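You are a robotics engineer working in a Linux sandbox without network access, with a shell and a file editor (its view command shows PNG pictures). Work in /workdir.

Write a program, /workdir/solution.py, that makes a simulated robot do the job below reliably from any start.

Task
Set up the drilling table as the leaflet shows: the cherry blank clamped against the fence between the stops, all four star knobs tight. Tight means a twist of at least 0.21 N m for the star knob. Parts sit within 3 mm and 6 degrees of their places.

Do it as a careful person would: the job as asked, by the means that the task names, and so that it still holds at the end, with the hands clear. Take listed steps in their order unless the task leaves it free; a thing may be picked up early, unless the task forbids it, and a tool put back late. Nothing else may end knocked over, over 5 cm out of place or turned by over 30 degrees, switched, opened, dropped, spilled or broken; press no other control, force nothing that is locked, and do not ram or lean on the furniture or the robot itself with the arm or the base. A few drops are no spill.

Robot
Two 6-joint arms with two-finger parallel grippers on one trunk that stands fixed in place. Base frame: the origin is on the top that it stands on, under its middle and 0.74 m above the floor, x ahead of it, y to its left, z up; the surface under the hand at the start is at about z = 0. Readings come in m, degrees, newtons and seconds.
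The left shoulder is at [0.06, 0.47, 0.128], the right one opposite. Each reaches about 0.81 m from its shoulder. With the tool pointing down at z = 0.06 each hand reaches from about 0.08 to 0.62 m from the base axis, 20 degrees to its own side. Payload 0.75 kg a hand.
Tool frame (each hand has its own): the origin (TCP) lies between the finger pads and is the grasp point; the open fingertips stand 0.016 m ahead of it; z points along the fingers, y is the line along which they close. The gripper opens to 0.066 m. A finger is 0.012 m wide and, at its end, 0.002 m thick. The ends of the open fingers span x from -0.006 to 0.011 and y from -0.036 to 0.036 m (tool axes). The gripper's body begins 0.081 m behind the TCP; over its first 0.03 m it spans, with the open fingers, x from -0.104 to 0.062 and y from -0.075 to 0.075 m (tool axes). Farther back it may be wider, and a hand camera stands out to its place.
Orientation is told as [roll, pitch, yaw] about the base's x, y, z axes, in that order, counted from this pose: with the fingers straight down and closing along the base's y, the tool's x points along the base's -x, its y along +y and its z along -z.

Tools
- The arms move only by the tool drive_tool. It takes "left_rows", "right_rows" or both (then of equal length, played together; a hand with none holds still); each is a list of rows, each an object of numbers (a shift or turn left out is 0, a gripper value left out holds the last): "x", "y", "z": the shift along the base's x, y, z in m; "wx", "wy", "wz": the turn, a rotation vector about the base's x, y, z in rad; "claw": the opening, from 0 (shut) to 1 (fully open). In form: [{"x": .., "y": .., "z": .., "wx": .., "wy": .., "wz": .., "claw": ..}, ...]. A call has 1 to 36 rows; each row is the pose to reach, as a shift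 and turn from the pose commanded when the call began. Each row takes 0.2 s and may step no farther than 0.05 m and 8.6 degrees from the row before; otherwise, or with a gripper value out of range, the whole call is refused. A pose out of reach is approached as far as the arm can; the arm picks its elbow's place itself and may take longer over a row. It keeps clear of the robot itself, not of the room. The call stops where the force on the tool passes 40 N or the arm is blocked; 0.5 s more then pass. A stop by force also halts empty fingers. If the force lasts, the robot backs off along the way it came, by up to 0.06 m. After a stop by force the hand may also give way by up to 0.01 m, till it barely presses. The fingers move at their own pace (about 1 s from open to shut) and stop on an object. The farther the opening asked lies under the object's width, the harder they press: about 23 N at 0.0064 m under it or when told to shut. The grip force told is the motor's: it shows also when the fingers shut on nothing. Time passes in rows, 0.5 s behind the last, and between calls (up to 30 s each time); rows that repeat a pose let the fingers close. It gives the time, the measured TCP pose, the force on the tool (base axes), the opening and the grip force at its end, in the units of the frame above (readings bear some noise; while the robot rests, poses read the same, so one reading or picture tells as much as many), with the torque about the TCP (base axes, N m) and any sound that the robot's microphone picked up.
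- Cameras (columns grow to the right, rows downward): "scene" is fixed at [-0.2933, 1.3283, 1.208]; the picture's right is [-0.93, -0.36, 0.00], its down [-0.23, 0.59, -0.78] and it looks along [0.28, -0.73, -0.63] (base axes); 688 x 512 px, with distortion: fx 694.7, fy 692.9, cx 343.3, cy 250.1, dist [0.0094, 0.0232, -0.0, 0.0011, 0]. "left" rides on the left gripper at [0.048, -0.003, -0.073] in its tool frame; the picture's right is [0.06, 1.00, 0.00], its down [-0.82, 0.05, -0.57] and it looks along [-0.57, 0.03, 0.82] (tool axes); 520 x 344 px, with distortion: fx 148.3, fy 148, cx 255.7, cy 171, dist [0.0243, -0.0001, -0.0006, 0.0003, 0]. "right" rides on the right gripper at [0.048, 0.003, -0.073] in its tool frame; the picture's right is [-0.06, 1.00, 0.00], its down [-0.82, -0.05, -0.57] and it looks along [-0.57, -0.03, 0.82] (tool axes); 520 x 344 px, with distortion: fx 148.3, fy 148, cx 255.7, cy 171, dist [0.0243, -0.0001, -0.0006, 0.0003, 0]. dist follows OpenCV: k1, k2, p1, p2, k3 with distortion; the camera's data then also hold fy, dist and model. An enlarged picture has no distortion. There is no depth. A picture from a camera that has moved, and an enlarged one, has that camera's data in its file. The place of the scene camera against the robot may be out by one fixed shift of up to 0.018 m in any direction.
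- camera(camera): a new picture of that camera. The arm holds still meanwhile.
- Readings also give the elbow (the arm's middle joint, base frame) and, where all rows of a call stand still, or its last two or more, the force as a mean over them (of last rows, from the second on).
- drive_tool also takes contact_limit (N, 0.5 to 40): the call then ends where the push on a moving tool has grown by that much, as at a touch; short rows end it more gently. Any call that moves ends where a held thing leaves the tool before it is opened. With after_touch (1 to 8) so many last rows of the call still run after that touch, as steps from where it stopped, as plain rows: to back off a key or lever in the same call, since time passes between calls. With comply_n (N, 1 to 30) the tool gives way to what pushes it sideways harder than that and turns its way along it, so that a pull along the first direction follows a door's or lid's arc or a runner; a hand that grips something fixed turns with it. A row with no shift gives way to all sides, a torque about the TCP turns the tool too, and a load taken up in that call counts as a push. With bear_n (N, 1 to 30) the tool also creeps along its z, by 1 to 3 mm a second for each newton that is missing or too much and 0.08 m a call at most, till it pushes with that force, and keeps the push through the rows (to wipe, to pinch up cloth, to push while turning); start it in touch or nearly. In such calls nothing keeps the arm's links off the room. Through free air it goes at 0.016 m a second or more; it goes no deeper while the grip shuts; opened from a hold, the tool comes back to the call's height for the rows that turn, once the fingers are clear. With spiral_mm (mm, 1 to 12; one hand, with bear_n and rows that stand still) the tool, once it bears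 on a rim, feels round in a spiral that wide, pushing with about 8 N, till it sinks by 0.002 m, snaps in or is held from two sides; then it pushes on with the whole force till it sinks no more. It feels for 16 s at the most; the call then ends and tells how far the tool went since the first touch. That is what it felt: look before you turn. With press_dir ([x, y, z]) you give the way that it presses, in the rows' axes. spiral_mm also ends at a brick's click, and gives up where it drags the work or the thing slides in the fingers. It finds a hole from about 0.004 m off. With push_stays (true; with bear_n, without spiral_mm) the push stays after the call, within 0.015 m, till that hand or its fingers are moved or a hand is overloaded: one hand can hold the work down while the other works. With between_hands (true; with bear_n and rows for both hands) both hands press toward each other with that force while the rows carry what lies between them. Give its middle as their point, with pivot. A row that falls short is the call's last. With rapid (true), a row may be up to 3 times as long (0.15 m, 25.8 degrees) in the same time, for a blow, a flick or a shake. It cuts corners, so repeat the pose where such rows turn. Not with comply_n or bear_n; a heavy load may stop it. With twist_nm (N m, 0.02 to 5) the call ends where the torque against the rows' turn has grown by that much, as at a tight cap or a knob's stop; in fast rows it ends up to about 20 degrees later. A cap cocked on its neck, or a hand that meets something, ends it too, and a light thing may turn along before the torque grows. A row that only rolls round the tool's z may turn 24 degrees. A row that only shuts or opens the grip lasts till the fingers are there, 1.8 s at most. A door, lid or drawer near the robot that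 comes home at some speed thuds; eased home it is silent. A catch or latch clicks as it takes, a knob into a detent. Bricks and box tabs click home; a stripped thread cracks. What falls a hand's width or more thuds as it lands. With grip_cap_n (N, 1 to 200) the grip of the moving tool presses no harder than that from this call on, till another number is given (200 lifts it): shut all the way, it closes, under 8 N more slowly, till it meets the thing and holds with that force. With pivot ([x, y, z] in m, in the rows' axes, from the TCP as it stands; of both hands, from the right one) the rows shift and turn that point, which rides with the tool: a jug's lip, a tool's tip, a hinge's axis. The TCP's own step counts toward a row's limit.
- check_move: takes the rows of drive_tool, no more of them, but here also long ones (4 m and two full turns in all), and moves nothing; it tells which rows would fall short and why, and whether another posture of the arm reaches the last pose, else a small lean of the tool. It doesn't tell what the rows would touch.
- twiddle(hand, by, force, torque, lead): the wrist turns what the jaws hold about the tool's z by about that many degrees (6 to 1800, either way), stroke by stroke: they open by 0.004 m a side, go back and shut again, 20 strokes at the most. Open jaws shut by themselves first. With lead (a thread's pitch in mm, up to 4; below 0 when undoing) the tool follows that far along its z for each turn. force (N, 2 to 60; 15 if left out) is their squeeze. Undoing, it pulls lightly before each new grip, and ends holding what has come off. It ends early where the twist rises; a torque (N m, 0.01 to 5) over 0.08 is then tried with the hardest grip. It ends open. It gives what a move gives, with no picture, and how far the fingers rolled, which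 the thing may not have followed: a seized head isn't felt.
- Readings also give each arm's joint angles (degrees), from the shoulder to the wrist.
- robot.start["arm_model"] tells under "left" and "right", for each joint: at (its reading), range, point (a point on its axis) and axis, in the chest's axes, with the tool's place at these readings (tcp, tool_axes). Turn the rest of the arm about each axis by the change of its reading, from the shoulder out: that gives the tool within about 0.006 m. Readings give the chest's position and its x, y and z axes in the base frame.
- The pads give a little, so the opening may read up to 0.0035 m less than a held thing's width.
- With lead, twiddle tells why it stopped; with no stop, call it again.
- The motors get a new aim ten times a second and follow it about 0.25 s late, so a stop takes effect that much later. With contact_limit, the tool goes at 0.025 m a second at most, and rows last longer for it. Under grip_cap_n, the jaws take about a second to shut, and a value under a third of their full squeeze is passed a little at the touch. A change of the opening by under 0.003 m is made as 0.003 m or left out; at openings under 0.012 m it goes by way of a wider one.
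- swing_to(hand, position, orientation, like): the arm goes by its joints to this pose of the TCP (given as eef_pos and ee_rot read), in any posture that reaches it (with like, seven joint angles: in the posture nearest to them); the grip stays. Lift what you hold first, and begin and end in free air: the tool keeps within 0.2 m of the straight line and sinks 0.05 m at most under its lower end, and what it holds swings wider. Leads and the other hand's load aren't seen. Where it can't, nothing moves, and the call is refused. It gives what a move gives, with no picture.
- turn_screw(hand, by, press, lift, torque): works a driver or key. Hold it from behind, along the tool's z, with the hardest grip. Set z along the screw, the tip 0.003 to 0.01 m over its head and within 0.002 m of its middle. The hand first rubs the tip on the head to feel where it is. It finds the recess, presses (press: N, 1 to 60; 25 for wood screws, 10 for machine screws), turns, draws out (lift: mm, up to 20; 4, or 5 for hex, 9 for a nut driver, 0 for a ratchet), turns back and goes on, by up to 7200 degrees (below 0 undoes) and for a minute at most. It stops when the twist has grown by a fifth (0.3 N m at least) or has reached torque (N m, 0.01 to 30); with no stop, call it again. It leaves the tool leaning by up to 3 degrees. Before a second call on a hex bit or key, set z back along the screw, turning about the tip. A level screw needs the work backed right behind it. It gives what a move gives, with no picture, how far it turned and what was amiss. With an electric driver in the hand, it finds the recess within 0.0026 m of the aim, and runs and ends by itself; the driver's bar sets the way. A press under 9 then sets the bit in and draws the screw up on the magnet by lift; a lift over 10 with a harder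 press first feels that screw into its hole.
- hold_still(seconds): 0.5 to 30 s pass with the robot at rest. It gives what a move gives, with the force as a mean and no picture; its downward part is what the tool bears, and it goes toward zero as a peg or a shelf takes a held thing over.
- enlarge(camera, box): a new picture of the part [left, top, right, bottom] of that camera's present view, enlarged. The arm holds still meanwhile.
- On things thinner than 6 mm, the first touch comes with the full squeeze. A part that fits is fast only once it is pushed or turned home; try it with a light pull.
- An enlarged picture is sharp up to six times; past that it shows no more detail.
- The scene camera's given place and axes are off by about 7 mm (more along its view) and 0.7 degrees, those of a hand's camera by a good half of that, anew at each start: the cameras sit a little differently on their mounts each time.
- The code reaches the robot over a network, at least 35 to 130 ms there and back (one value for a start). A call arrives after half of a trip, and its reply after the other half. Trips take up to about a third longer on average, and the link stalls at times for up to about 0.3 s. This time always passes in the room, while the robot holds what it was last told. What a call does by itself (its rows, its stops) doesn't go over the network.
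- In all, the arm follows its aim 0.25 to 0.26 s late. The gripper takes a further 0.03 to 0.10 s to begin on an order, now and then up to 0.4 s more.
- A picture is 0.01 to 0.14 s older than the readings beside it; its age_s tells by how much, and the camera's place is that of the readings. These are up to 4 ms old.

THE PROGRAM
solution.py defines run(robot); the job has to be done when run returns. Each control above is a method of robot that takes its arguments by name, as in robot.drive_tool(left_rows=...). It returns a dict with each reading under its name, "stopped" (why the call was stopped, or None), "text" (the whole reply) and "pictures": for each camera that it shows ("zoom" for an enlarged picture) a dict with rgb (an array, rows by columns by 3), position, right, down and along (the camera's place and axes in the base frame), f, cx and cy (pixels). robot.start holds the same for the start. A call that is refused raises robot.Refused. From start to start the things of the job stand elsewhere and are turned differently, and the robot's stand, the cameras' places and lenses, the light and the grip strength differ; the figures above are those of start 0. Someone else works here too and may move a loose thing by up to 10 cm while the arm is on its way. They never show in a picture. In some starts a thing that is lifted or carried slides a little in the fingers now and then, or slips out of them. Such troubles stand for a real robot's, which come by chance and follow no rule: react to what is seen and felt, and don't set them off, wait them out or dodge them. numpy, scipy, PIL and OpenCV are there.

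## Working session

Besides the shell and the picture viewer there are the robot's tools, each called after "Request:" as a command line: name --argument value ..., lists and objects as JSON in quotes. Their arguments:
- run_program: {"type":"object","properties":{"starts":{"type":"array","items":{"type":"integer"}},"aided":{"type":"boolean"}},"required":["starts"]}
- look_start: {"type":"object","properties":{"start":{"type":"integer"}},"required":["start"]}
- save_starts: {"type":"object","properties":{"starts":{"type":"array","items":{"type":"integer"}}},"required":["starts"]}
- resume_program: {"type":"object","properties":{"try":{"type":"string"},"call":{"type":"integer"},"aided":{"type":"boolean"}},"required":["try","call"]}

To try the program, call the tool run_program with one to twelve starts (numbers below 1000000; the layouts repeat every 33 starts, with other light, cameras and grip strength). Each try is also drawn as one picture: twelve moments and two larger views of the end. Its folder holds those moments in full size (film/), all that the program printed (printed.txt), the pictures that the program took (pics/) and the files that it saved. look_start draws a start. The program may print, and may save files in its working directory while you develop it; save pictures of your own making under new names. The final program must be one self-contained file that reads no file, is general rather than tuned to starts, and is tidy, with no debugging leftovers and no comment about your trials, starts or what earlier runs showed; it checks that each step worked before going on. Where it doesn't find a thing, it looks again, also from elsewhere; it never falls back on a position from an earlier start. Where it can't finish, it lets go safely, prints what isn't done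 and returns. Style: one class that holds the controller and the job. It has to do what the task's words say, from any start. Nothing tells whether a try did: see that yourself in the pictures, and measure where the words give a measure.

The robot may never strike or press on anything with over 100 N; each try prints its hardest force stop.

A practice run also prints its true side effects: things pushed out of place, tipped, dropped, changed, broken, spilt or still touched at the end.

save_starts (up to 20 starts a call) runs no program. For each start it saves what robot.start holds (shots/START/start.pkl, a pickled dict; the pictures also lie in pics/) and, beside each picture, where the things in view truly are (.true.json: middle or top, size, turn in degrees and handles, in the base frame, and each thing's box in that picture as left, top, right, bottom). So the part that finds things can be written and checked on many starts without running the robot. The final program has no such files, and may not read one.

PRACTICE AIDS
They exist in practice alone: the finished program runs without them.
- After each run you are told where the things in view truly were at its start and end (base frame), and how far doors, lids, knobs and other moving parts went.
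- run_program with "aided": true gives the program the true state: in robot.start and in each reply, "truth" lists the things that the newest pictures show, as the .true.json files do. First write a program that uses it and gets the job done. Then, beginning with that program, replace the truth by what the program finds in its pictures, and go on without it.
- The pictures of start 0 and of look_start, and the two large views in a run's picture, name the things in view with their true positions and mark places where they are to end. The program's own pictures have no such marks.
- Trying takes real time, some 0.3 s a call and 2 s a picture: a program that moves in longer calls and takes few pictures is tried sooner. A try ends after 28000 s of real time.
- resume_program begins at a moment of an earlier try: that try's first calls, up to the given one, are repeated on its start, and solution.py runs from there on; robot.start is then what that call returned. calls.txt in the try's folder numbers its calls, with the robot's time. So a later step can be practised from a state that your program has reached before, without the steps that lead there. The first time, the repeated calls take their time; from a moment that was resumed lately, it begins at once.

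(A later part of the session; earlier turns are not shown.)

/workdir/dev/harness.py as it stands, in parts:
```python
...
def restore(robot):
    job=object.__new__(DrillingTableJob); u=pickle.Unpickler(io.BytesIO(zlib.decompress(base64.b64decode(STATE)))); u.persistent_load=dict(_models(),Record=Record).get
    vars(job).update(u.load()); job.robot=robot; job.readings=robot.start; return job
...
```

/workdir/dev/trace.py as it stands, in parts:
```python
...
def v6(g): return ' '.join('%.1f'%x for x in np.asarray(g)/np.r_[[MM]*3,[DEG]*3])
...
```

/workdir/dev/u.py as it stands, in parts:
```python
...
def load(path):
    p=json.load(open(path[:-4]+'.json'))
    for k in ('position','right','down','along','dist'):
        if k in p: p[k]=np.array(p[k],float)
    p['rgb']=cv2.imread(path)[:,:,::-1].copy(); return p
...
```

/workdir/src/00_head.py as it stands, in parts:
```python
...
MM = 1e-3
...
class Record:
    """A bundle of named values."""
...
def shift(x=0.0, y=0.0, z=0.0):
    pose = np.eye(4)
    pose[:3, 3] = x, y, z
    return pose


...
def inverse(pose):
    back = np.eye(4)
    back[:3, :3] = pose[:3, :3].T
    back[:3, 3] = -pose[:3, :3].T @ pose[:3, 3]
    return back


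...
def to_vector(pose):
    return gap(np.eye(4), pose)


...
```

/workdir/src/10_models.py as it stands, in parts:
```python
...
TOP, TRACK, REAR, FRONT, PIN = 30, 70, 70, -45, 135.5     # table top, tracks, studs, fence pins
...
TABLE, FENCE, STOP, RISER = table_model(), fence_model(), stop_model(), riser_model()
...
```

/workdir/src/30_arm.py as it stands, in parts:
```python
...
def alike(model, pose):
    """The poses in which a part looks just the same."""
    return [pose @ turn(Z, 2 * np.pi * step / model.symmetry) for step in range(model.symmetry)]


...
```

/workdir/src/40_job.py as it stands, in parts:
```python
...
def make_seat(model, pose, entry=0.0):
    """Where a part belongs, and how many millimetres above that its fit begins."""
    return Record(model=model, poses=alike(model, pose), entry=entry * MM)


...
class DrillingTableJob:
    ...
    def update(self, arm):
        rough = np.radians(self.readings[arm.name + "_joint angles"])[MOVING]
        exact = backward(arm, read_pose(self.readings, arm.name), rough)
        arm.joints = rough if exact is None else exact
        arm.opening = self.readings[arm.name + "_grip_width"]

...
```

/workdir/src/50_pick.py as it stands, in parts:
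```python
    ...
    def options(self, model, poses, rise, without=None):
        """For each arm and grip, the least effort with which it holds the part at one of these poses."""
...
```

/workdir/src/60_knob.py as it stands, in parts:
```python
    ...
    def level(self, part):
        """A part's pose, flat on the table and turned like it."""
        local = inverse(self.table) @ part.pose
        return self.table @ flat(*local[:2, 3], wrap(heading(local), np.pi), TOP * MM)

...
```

```bash
cd /workdir && cat > dev/sum.sh <<'EOF'
#!/bin/sh
for d in "$@"; do echo "== $d"; grep -a -E "EVENT|survey|plan .*(none|via \[)|(pick|sink|place|screw|examine|check_grip|approach) [0-9-]+ (False|None)|feel|travel [0-9-]+ False|drilling table 0\.[0-5]|push|restore|right_up" /workdir/runs/$d/trace.txt | sed -e 's/stopped in row [0-9]* ([a-z]* hand): //; s/; the commanded pose is now the measured one//; s/^ *//' | cut -c1-165; done
EOF
chmod +x dev/sum.sh; dev/sum.sh 025_start0 025_start1 025_start3 025_start5 025_start7 025_start12
```

```text
== 025_start0
survey 43-79 ['fence', 'blank', 'block', 'block', 'arm', 'arm', 'insert', 'riser', 'riser', 'knob', 'knob', 'knob', 'knob']
feel 171-171 None
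feel 181-181 None
EVENT 376 right the torque grew by the amount asked None [] held None 469.2 1.3 96.4 -97.3
EVENT 384 right the torque grew by the amount asked None [] held None 468.7 2.1 98.3 -94.6
feel 414-414 None
EVENT 424 right the force on the tool passed its limit at 40 N (the readings are from after the stop) None [] held star knob 463.2 138.6 104.9 -6
feel 424-424 None
feel 436-436 None
feel 446-446 None
EVENT 538 left the torque grew by the amount asked None [] held None 460.7 145.1 95.7 48.
EVENT 544 left the torque grew by the amount asked None [] held None 465.9 144.8 96.0 -45
plan 552-551 stop block cost 14.8 left at [271.0, 424.0, 63.0] slant 0 via [233.0, 67.0, 0.0]
place 667-683 False
push 712-730 ..
examine 735-736 False walnut riser 0.01 17.1 -488.3 0.3 -0.6 -0.2 34.5
survey 737-773 ['arm', 'arm', 'riser', 'riser', 'knob', 'knob']
pick 733-773 False
feel 831-831 None
EVENT 904 left the held thing left the tool None [] held hold-down arm 89.7 -133.2 128.2 10
travel 904-904 False l z107.1 err -294.3 -275.1 21.1 0.9 -1.8 100.4 F [-1, 1, -1]
approach 904-904 None
place 904-904 False
survey 907-943 ['arm', 'knob', 'knob']
travel 944-944 False l z52.9 err 324.2 546.3 187.7 10.9 8.1 99.1 F [2, 0, 0]
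pick 944-944 False
travel 945-944 False l z52.9 err 324.2 546.3 187.7 10.9 8.1 99.1 F [2, 0, 0]
pick 945-944 False
travel 945-944 False l z52.9 err 324.2 546.3 187.7 10.9 8.1 99.1 F [2, 0, 0]
pick 945-944 False
travel 945-944 False l z52.9 err 324.2 546.3 187.7 10.9 8.1 99.1 F [2, 0, 0]
pick 945-944 False
travel 945-944 False l z52.9 err 324.2 546.3 187.7 10.9 8.1 99.1 F [2, 0, 0]
pick 945-944 False
travel 945-944 False l z52.9 err 324.2 546.3 187.7 10.9 8.1 99.1 F [2, 0, 0]
pick 945-944 False
travel 945-944 False l z52.9 err 324.2 546.3 187.7 10.9 8.1 99.1 F [2, 0, 0]
pick 945-944 False
== 025_start1
survey 43-79 ['fence', 'blank', 'block', 'block', 'arm', 'arm', 'insert', 'riser', 'riser', 'knob', 'knob', 'knob', 'knob']
EVENT 288 right the torque grew by the amount asked None [] held None 454.0 -13.4 96.1 -64
EVENT 295 right the torque grew by the amount asked None [] held None 452.6 -14.9 95.9 -59
EVENT 417 left the torque grew by the amount asked None [] held None 454.0 129.9 100.1 49
EVENT 425 left the torque grew by the amount asked None [] held None 455.9 130.1 96.6 50.
plan 433-432 stop block cost 13.4 left at [349.0, 536.0, 62.0] slant 1 via [221.0, -30.0, 0.0]
push 554-568 ..
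feel 664-664 None
plan 680-679 hold-down arm cost 9.7 right at [571.0, -237.0, 18.0] slant 0 via [221.0, -3.0, 0.0]
EVENT 841 right the torque grew by the amount asked None [] held None 341.7 -10.6 87.3 -17
EVENT 850 right the torque grew by the amount asked None [] held None 341.2 -10.5 86.7 66.
EVENT 962 left the torque grew by the amount asked None [] held None 340.4 129.3 87.9 39.
EVENT 970 left the torque grew by the amount asked None [] held None 341.5 129.2 87.0 -63
== 025_start3
survey 43-79 ['fence', 'blank', 'block', 'block', 'arm', 'arm', 'insert', 'riser', 'riser', 'knob', 'knob', 'knob', 'knob']
examine 111-112 False maple fence 0.04 -180.6 29.6 -1.4 0.2 -3.3 2.6
survey 113-149 ['fence', 'blank', 'block', 'block', 'arm', 'arm', 'riser', 'riser', 'knob', 'knob', 'knob', 'knob']
pick 110-149 False
EVENT 321 right the torque grew by the amount asked None [] held None 458.6 -20.1 95.6 -73
EVENT 326 right the torque grew by the amount asked None [] held None 458.7 -19.3 99.2 -67
EVENT 438 left the torque grew by the amount asked None [] held None 461.9 124.2 97.6 30.
EVENT 446 left the torque grew by the amount asked None [] held None 463.3 123.8 97.4 72.
plan 454-453 stop block cost 10.7 left at [315.0, 458.0, 64.0] slant 0 via [227.0, 58.0, 0.0]
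plan 513-512 none
survey 513-549 ['blank', 'block', 'arm', 'arm', 'riser', 'riser', 'knob', 'knob']
plan 550-549 none
survey 550-586 ['blank', 'block', 'arm', 'arm', 'riser', 'riser', 'knob', 'knob']
plan 587-586 none
survey 587-623 ['blank', 'block', 'arm', 'arm', 'riser', 'riser', 'knob', 'knob']
plan 624-623 none
survey 624-660 ['blank', 'block', 'arm', 'arm', 'riser', 'riser', 'knob', 'knob']
plan 661-660 none
survey 661-697 ['blank', 'block', 'arm', 'arm', 'riser', 'riser', 'knob', 'knob']
plan 698-697 none
survey 698-734 ['blank', 'block', 'arm', 'arm', 'riser', 'riser', 'knob', 'knob']
plan 735-734 none
survey 735-771 ['blank', 'block', 'arm', 'arm', 'riser', 'riser', 'knob', 'knob']
plan 772-771 none
survey 772-808 ['blank', 'block', 'arm', 'arm', 'riser', 'riser', 'knob', 'knob']
== 025_start5
survey 43-79 ['fence', 'blank', 'block', 'block', 'arm', 'arm', 'insert', 'riser', 'riser', 'knob', 'knob', 'knob', 'knob']
EVENT 288 right the torque grew by the amount asked None [] held None 468.3 -17.0 97.9 -84
EVENT 296 right the torque grew by the amount asked None [] held None 467.6 -16.5 98.4 -72
EVENT 413 left the torque grew by the amount asked None [] held None 469.9 127.5 95.1 46.
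EVENT 419 left the torque grew by the amount asked None [] held None 473.2 126.5 100.1 49
plan 427-426 stop block cost 12.4 left at [384.0, 472.0, 62.0] slant 1 via [236.0, 60.0, 0.0]
push 550-568 ..
pick 605-615 False
plan 685-684 hold-down arm cost 8.8 right at [450.0, -179.0, 18.0] slant 1 via [234.0, -57.0, 0.0]
feel 765-765 None
feel 777-777 None
EVENT 866 right the torque grew by the amount asked None [] held None 355.5 -12.0 91.3 -17
EVENT 872 right the torque grew by the amount asked None [] held None 354.8 -11.6 86.2 -12
EVENT 979 left the torque grew by the amount asked None [] held None 356.9 129.0 88.5 -47
EVENT 985 left the torque grew by the amount asked None [] held None 357.4 128.3 89.4 51.
== 025_start7
survey 43-79 ['fence', 'blank', 'block', 'block', 'arm', 'arm', 'insert', 'riser', 'riser', 'knob', 'knob', 'knob', 'knob']
feel 169-169 None
EVENT 256 right the torque grew by the amount asked None [] held None 407.3 -114.1 94.8 13
EVENT 263 right the torque grew by the amount asked None [] held None 408.2 -114.3 95.0 49
feel 291-291 None
EVENT 374 left the torque grew by the amount asked None [] held None 402.9 27.4 96.2 38.9
EVENT 381 left the torque grew by the amount asked None [] held None 408.0 27.8 94.7 -63.
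feel 415-415 None
plan 426-425 none
survey 426-462 ['blank', 'block', 'arm', 'arm', 'riser', 'riser', 'knob', 'knob']
plan 463-462 none
survey 463-499 ['blank', 'block', 'arm', 'arm', 'riser', 'riser', 'knob', 'knob']
plan 500-499 none
survey 500-536 ['blank', 'block', 'arm', 'arm', 'riser', 'riser', 'knob', 'knob']
plan 537-536 none
survey 537-573 ['blank', 'block', 'arm', 'arm', 'riser', 'riser', 'knob', 'knob']
plan 574-573 none
survey 574-610 ['blank', 'block', 'arm', 'arm', 'riser', 'riser', 'knob', 'knob']
plan 611-610 none
survey 611-647 ['blank', 'block', 'arm', 'arm', 'riser', 'riser', 'knob', 'knob']
plan 648-647 none
survey 648-684 ['blank', 'block', 'arm', 'arm', 'riser', 'riser', 'knob', 'knob']
plan 685-684 none
survey 685-721 ['blank', 'block', 'arm', 'arm', 'riser', 'riser', 'knob', 'knob']
== 025_start12
survey 43-79 ['fence', 'blank', 'block', 'block', 'arm', 'arm', 'insert', 'riser', 'riser', 'knob', 'knob', 'knob', 'knob']
EVENT 277 right the torque grew by the amount asked None [] held None 459.7 -10.3 94.4 -42
EVENT 284 right the torque grew by the amount asked None [] held None 458.9 -10.7 96.1 -40
travel 301-300 False r z118.3 err -91.0 -369.9 -60.8 4.2 -4.0 51.3 F [2, 0, -2]
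approach 301-300 None
place 301-300 False
feel 337-337 None
EVENT 426 left the torque grew by the amount asked None [] held None 458.2 132.5 101.4 44
EVENT 432 left the torque grew by the amount asked None [] held None 461.4 132.0 99.5 54.
plan 440-439 stop block cost 14.1 left at [410.0, 447.0, 63.0] slant 1 via [228.0, -30.0, 0.0]
feel 493-493 None
feel 503-503 None
feel 513-513 None
place 475-532 False
plan 533-532 stop block cost 14.6 left at [475.0, 341.0, 63.0] slant 1 via [228.0, -30.0, 0.0]
examine 535-536 False stop block 0.21 84.7 276.6 -1.1 -0.3 -0.6 53.3
survey 537-573 ['blank', 'block', 'arm', 'arm', 'riser', 'riser', 'knob', 'knob']
pick 533-573 False
plan 574-573 stop block cost 14.5 left at [508.0, 387.0, 63.0] slant 1 via [228.0, -30.0, 0.0]
check_grip 632-633 False 72.0 -140.9 64.9 -0.4 0.4 0.2
sink 627-633 False
place 614-633 False
feel 688-688 None
check_grip 690-689 False 72.0 -138.4 71.9 0.6 -0.4 0.4
sink 675-689 False
place 662-689 False
survey 692-728 ['blank', 'arm', 'arm', 'riser', 'riser', 'knob', 'knob']
plan 729-728 none
survey 729-765 ['blank', 'arm', 'arm', 'riser', 'riser', 'knob', 'knob']
plan 766-765 none
survey 766-802 ['blank', 'arm', 'arm', 'riser', 'riser', 'knob', 'knob']
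```

View /workdir/runs/025_start5/film.png

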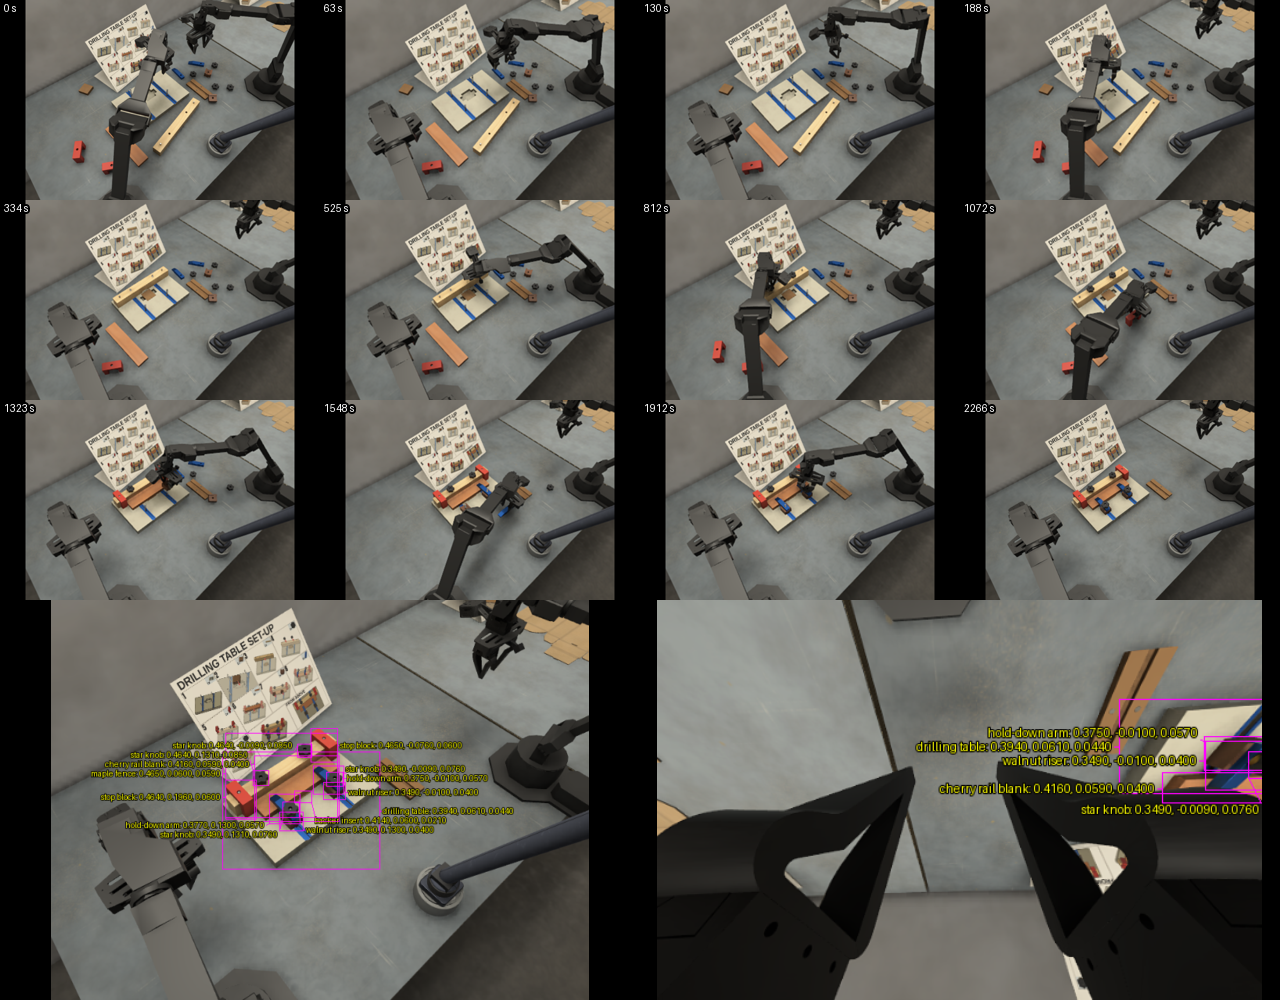

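```bash
cd /workdir && cat > dev/st.py <<'EOF'
import sys,glob,pickle,os,zlib,base64
os.chdir('/tmp')
ns={'__name__':'x'}; exec(compile(''.join(open(f).read() for f in sorted(glob.glob('/workdir/src/*.py'))+['/workdir/dev/harness.py','/workdir/dev/trace.py']),'src','exec'),ns); globals().update({k:v for k,v in ns.items() if k!='__name__'})
np.set_printoptions(linewidth=200,suppress=True,precision=2)
def state(run,call):
    d='/workdir/runs/'+run; s=pickle.loads(zlib.decompress(open(d+'/snaps.z','rb').read()))[call]
    ns['STATE']=base64.b64encode(zlib.compress(s)); log=pickle.load(open(d+'/log.pkl','rb'))
    return restore(Record(start=log[call][2]))
EOF
cat > /tmp/a.py <<'EOF'
import sys; sys.path.insert(0,'/workdir/dev')
from st import *
for run,c in (('025_start3',512),('025_start7',425)):
    job=state(run,c); fence=[p for p in job.parts if p.model is FENCE][0]
    print(run,'table',v6(to_vector(job.table)),'leaflet',v6(to_vector(inverse(job.table)@job.leaflet[0][1])))
    for p in job.parts: print('  ',p.model.name,p.fitted,v6(to_vector(inverse(job.table)@p.pose)))
    seat=make_seat(STOP,job.level(fence)@shift(y=PIN*MM),45)
    print('ends',{k:round(v.cost,1) for k,v in job.options(STOP,seat.poses,0.051).items()})
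    for p in job.parts:
        if p.model is STOP and not p.fitted: print('starts',{k:round(v.cost,1) for k,v in job.options(STOP,alike(STOP,p.pose),0.045,p).items()})
EOF
python3 /tmp/a.py
```

```text
025_start3 table 392.1 55.5 0.0 0.0 0.0 -1.0 leaflet 158.9 -63.8 2.6 -0.2 -0.1 3.0
   rack True -114.5 -240.1 -0.9 0.3 -0.2 -0.0
   backer insert True 20.2 -0.5 13.0 0.1 -0.8 -0.0
   maple fence True 70.1 -3.5 34.2 2.7 -0.2 0.6
   cherry blank False 4.1 273.7 -1.1 0.5 -1.0 98.1
   stop block True 71.3 -137.1 30.0 -0.2 0.0 0.7
   stop block False -184.0 316.4 -1.5 0.4 0.3 104.8
   hold-down arm False -250.9 -246.7 -2.4 0.4 -0.3 98.7
   hold-down arm False -3.4 -495.9 -2.0 1.0 1.5 101.0
   walnut riser False 85.8 -248.0 -0.3 -0.1 0.0 83.8
   walnut riser False -35.9 -265.7 0.9 15.3 16.7 81.9
   star knob False -151.0 -426.5 0.4 0.2 0.2 33.9
   star knob True 69.2 70.6 78.1 -1.6 -0.3 106.0
   star knob False -83.2 -342.8 0.5 0.3 0.1 -4.6
   star knob True 69.3 -71.3 76.2 -0.4 0.7 85.2
ends {}
starts {('left', 0): np.float64(5.0), ('left', 1): np.float64(4.4), ('left', 2): np.float64(3.8), ('left', 3): np.float64(3.2), ('left', 4): np.float64(2.6), ('left', 5): np.float64(2.1), ('left', 6): np.float64(1.5), ('left', 7): np.float64(0.9), ('left', 8): np.float64(0.4), ('left', 9): np.float64(1.1), ('left', 10): np.float64(1.7), ('left', 11): np.float64(2.4), ('left', 12): np.float64(3.7), ('left', 13): np.float64(4.3), ('left', 14): np.float64(5.0), ('left', 15): np.float64(5.7), ('left', 16): np.float64(6.4)}
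025_start7 table 337.9 -42.6 0.0 0.0 0.0 -0.3 leaflet 176.3 -0.3 2.9 -0.1 0.0 -5.3
   maple fence True 70.4 -2.2 33.4 1.3 -0.4 0.3
   cherry blank False -90.2 266.1 -0.0 0.5 -0.3 103.0
   rack True -115.2 -240.0 0.1 -0.1 0.0 0.0
   stop block False -71.8 450.7 -1.3 0.2 -0.6 154.2
   stop block True 70.0 -135.6 30.5 0.3 0.2 0.3
   hold-down arm False 10.6 -318.0 -0.7 -0.2 -0.4 -52.5
   hold-down arm False -14.5 -242.1 -1.1 -1.5 0.0 4.1
   backer insert True 20.0 0.4 11.0 0.0 -0.9 -0.0
   walnut riser False -297.7 -49.6 0.3 -0.0 -0.1 109.7
   walnut riser False 107.6 -434.6 -0.1 -0.9 0.0 9.1
   star knob False -165.8 -368.2 0.3 0.2 0.4 17.5
   star knob True 68.7 70.7 77.8 -1.2 -0.6 57.4
   star knob True 69.4 -70.5 77.2 1.6 0.9 -176.5
   star knob False -174.1 -292.3 0.3 -0.2 0.4 -15.3
ends {}
starts {('left', 0): np.float64(4.9), ('left', 1): np.float64(4.3), ('left', 2): np.float64(3.7), ('left', 3): np.float64(3.1), ('left', 4): np.float64(2.5), ('left', 5): np.float64(1.9), ('left', 6): np.float64(1.3), ('left', 7): np.float64(0.7), ('left', 8): np.float64(0.1), ('left', 9): np.float64(0.7), ('left', 10): np.float64(1.3), ('left', 11): np.float64(1.9), ('left', 12): np.float64(2.6), ('left', 13): np.float64(3.4), ('left', 14): np.float64(4.3), ('left', 15): np.float64(5.3), ('left', 16): np.float64(6.3)}
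```

```bash
cd /workdir && cat > dev/tr.sh <<'EOF'
#!/bin/sh
# tr.sh RUN lo hi : trace lines between calls
awk -v lo=$2 -v hi=$3 '{n=$2+0; if (n>=lo && n<=hi) print}' /workdir/runs/$1/trace.txt | sed -e 's/stopped in row [0-9]* ([a-z]* hand): //; s/; the commanded pose is now the measured one//; s/^ *//' | cut -c1-130 | grep -a -v -E "${4:-^$}"
EOF
chmod +x dev/tr.sh; dev/tr.sh 025_start12 465 536 "^claw|drilling table 0.[89]"; echo; dev/tr.sh 025_start12 614 691 "^follow|^claw|drilling table 0.[89]"
```

```text
examine 466-467 True stop block 0.90 -164.8 -89.6 -0.3 0.1 -0.1 -89.8
follow 468-468 True r z81.9 err 0.1 1.0 0.0 -0.3 0.1 0.1 F [-1, -2, -2]
follow 469-469 True r z64.0 err 1.5 -1.1 -1.8 -0.2 -0.1 0.0 F [-1, -4, -3]
follow 470-470 True r z64.0 err 0.7 0.4 0.3 0.1 -0.0 -0.1 F [2, 2, -2]
follow 472-472 True r z99.0 err 0.7 -0.2 -0.9 -0.2 0.1 -0.0 F [-3, -8, -5]
m 474 stop block 0.82 294 0.4 0.2 0.3 -0.2 0.1 -0.1
check_grip 473-474 True -164.6 -90.5 33.5 -0.1 0.3 90.2
travel 475-475 True r z148.6 err 0.8 -0.3 -2.4 -0.3 0.2 0.0 F [-3, -3, -4]
m 477 stop block 0.82 294 -0.1 -0.0 0.1 0.2 0.0 0.0
check_grip 476-477 True 72.1 -142.2 82.0 -0.5 0.2 -0.1
follow 478-478 True r z143.7 err 0.4 0.9 -1.8 0.2 -0.1 0.0 F [6, 6, 1]
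follow 479-479 True r z143.7 err -0.5 -0.3 0.0 0.0 0.2 -0.0 F [-13, -14, -7]
m 481 stop block 0.82 294 0.0 0.0 -0.0 0.0 0.0 -0.0
check_grip 480-481 True 70.3 -140.1 79.6 -0.0 0.2 0.2
follow 482-482 True r z143.6 err -0.6 0.2 -0.1 0.0 0.1 -0.1 F [-8, -7, -6]
approach 475-482 ..
follow 483-483 True r z139.1 err -0.5 0.6 2.0 0.2 -0.2 0.2 F [2, 1, -1]
follow 484-484 True r z136.6 err -0.8 -0.3 0.4 -0.2 0.1 -0.2 F [-11, -12, -8]
follow 485-485 True r z132.5 err -0.8 -0.5 0.8 0.0 -0.1 -0.0 F [-5, -6, -6]
lower 483-485 True level 40.0 miss -0.6 -0.4 38.6 0.0 -0.1 -0.0
m 487 stop block 0.84 294 0.0 -0.0 -0.1 -0.0 0.0 0.0
check_grip 486-487 True 70.8 -140.4 68.4 0.0 -0.2 0.2
follow 488-488 True r z123.0 err -0.5 -0.3 0.0 -0.2 -0.1 -0.0 F [-11, -11, -7]
follow 489-489 True r z113.0 err -0.4 -0.1 -1.3 -0.3 -0.1 0.2 F [-10, -11, -7]
follow 490-490 True r z104.6 err -0.2 0.2 2.5 0.1 -0.0 0.0 F [-5, -5, -2]
follow 491-491 True r z102.6 err -0.0 0.6 4.4 0.2 -0.2 0.0 F [10, 10, 7]
follow 492-492 True r z102.4 err -0.5 0.2 4.6 0.3 -0.3 0.0 F [-8, -8, -4]
lower 488-492 False level 0.0 miss -0.2 0.6 12.5 0.3 -0.3 0.0
follow 493-493 True r z105.0 err -0.9 1.8 2.2 0.3 -0.3 0.1 F [-8, -10, -8]
feel 493-493 None
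follow 494-494 True r z102.7 err -0.4 0.5 4.4 0.4 -0.5 0.1 F [-9, -8, -4]
follow 495-495 True r z102.6 err -0.2 0.6 4.5 0.3 -0.4 0.1 F [11, 12, 9]
lower 494-495 False level 0.0 miss 0.2 1.0 12.6 0.3 -0.4 0.1
m 497 stop block 0.84 295 0.0 -0.0 -0.1 0.1 0.2 0.2
check_grip 496-497 True 71.5 -139.1 42.5 0.3 -0.2 0.4
follow 498-498 True r z111.2 err -0.2 -1.1 -3.2 -0.2 0.1 -0.0 F [-8, -8, -7]
follow 499-499 True r z111.2 err -0.2 -0.1 -0.6 -0.0 0.0 0.0 F [9, 9, 2]
follow 500-500 True r z104.4 err 0.6 -0.3 2.5 0.1 -0.2 0.0 F [-4, -3, -3]
follow 501-501 True r z102.5 err 0.6 0.0 4.5 0.2 -0.3 -0.2 F [4, 3, 4]
follow 502-502 True r z102.4 err 0.3 -0.1 6.2 0.3 -0.4 0.1 F [-14, -15, -6]
lower 500-502 False level 0.0 miss 0.7 0.2 14.2 0.3 -0.4 0.1
follow 503-503 True r z106.6 err 0.2 0.3 0.4 0.1 -0.3 0.1 F [17, 17, 7]
feel 503-503 None
follow 504-504 True r z102.5 err 0.4 0.5 4.4 0.3 -0.5 -0.2 F [12, 11, 9]
follow 505-505 True r z102.4 err -0.2 -0.1 4.5 0.2 -0.4 -0.2 F [-11, -13, -6]
lower 504-505 False level 0.0 miss 0.2 0.1 12.5 0.2 -0.4 -0.2
m 507 stop block 0.84 295 0.0 0.0 -0.1 0.0 0.2 0.0
check_grip 506-507 True 70.9 -139.7 42.5 0.1 -0.1 0.1
follow 508-508 True r z111.0 err 0.4 0.2 -0.9 -0.0 -0.1 0.0 F [6, 7, 1]
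follow 509-509 True r z111.0 err -0.1 -0.4 -0.9 -0.1 -0.1 -0.1 F [-4, -5, -4]
follow 510-510 True r z104.4 err -0.5 1.2 2.7 0.2 -0.2 0.1 F [-8, -9, -5]
follow 511-511 True r z102.6 err -0.3 1.3 4.5 0.3 -0.4 0.2 F [2, 2, 2]
follow 512-512 True r z102.5 err -0.2 1.3 4.5 0.4 -0.4 0.1 F [4, 5, 2]
lower 510-512 False level 0.0 miss 0.2 1.8 12.6 0.4 -0.4 0.1
follow 513-513 True r z105.0 err -0.3 -0.8 4.3 0.2 -0.1 0.3 F [-6, -6, -3]
feel 513-513 None
follow 514-514 True r z104.4 err -0.1 -0.1 2.4 0.2 -0.1 0.3 F [-3, -4, -3]
follow 515-515 True r z102.3 err 0.2 0.4 4.4 0.3 -0.3 -0.1 F [13, 14, 10]
follow 516-516 True r z102.2 err 0.1 0.4 4.6 0.5 -0.4 -0.1 F [2, 3, 0]
lower 514-516 False level 0.0 miss 0.5 1.0 12.3 0.5 -0.4 -0.1
m 518 stop block 0.83 297 0.0 -0.0 -0.1 0.2 0.4 0.2
check_grip 517-518 True 71.6 -140.1 42.4 0.3 0.1 0.0
follow 519-519 True r z110.9 err -0.1 -0.5 -0.6 0.1 -0.2 0.0 F [14, 14, 4]
follow 520-520 True r z111.0 err -0.6 -0.9 1.0 -0.1 -0.1 0.0 F [-10, -12, -6]
follow 521-521 True r z104.3 err -0.7 0.6 2.6 0.0 -0.2 -0.0 F [6, 6, 2]
follow 522-522 True r z102.4 err -1.3 1.7 1.3 0.3 -0.2 0.1 F [2, 5, -1]
follow 523-523 True r z99.2 err -1.1 1.9 0.4 0.3 -0.1 0.2 F [6, 8, 0]
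follow 524-524 True r z95.1 err -1.1 1.4 1.8 0.4 -0.1 0.1 F [-11, -10, -9]
follow 525-525 True r z92.4 err -1.2 1.6 2.5 0.4 -0.2 0.3 F [-4, -3, -6]
follow 526-526 True r z91.3 err -1.2 1.6 3.6 0.3 -0.1 0.2 F [-9, -8, -6]
lower 521-526 True level 0.0 miss -1.1 2.0 0.6 0.3 -0.1 0.2
m 528 stop block 0.83 293 0.0 0.0 -0.0 0.2 0.3 -0.0
check_grip 527-528 True 71.1 -137.0 30.5 0.2 0.1 0.5
sink 483-528 True
follow 530-530 True r z126.7 err 0.6 0.5 2.9 0.3 -0.4 -0.0 F [9, 9, 2]
let_go 529-530 None
examine 531-532 True stop block 0.88 71.2 -137.3 30.2 -0.3 0.1 0.6
place 475-532 False
plan 533-532 stop block cost 14.6 left at [475.0, 341.0, 63.0] slant 1 via [228.0, -30.0, 0.0]
park 533-533 None
travel 533-534 True l z94.9 err 0.2 0.1 -0.4 0.0 0.2 0.0 F [5, -1, 0]
examine 535-536 False stop block 0.21 84.7 276.6 -1.1 -0.3 -0.6 53.3
pick 533-573 False

travel 614-614 True r z148.1 err -0.6 -0.2 4.6 0.3 -0.4 0.2 F [-10, -10, -4]
m 616 stop block 0.76 294 -0.1 0.0 0.0 0.3 -0.0 0.1
check_grip 615-616 True 70.6 -140.2 88.7 -0.0 -0.3 0.2
m 622 stop block 0.72 299 0.3 0.1 -0.7 -0.7 1.1 0.2
check_grip 621-622 True 70.7 -137.6 89.0 1.5 0.6 0.1
approach 614-626 ..
lower 627-631 True level 40.0 miss 0.9 -0.7 34.7 -0.4 0.4 -0.0
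m 633 stop block 0.34 299 -1.6 2.2 -8.6 1.3 6.3 0.1
check_grip 632-633 False 72.0 -140.9 64.9 -0.4 0.4 0.2
sink 627-633 False
place 614-633 False
travel 634-634 True r z71.9 err -0.3 -2.4 -24.5 -2.1 -2.0 -0.1 F [-1, -2, -3]
m 636 stop block 0.70 268 -1.3 -0.2 -24.1 -0.1 -0.5 -0.1
check_grip 635-636 True -163.9 -97.3 8.1 -2.9 0.2 90.0
m 642 stop block 0.72 291 0.0 0.5 -1.5 -1.6 -0.5 0.2
check_grip 641-642 True -166.9 -93.0 0.5 0.9 1.3 89.9
approach 634-644 ..
lower 645-645 True level 0.0 miss 0.8 1.7 -0.4 0.3 -0.2 0.1
m 647 stop block 0.73 287 0.1 0.0 -0.8 -0.1 -0.1 -0.0
check_grip 646-647 True -164.1 -90.8 -0.2 0.0 -0.1 90.1
sink 645-647 True
let_go 648-649 None
examine 650-651 True stop block 0.90 -164.0 -91.0 -0.2 0.0 -0.1 90.0
place 634-651 True
plan 652-651 stop block cost 8.6 right at [229.0, -30.0, 64.0] slant 6 via None
travel 652-652 True r z96.0 err 0.4 -2.8 -5.9 -0.9 0.2 -0.3 F [0, -2, -2]
examine 653-654 True stop block 0.89 -164.1 -91.2 -0.6 -0.1 -0.2 90.1
m 661 stop block 0.82 295 -0.5 0.3 -1.3 0.1 -0.2 -0.1
check_grip 660-661 True -164.3 -89.4 34.2 0.1 -0.7 90.0
pick 652-661 True
travel 662-662 True r z146.8 err -0.8 -1.1 4.5 0.5 -0.2 0.1 F [7, 7, 8]
m 664 stop block 0.76 291 -0.1 0.0 -0.1 0.1 0.1 0.1
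check_grip 663-664 True 70.4 -140.4 88.9 0.4 -0.1 0.2
m 670 stop block 0.69 296 0.2 0.1 -0.6 -0.5 1.1 0.2
check_grip 669-670 True 71.1 -138.3 89.0 1.1 0.3 0.2
approach 662-674 ..
lower 675-678 True level 40.0 miss 0.1 -0.4 39.5 -0.3 0.3 0.1
m 680 stop block 0.67 270 -1.6 -0.0 -19.4 -2.0 0.2 0.1
check_grip 679-680 True 70.6 -138.3 89.1 1.7 0.5 0.4
lower 686-687 False level 40.0 miss 0.6 -0.3 42.5 0.0 -0.3 -0.2
feel 688-688 None
lower 689-689 True level 40.0 miss 1.1 1.2 41.9 0.6 -0.4 0.1
check_grip 690-689 False 72.0 -138.4 71.9 0.6 -0.4 0.4
sink 675-689 False
place 662-689 False
```

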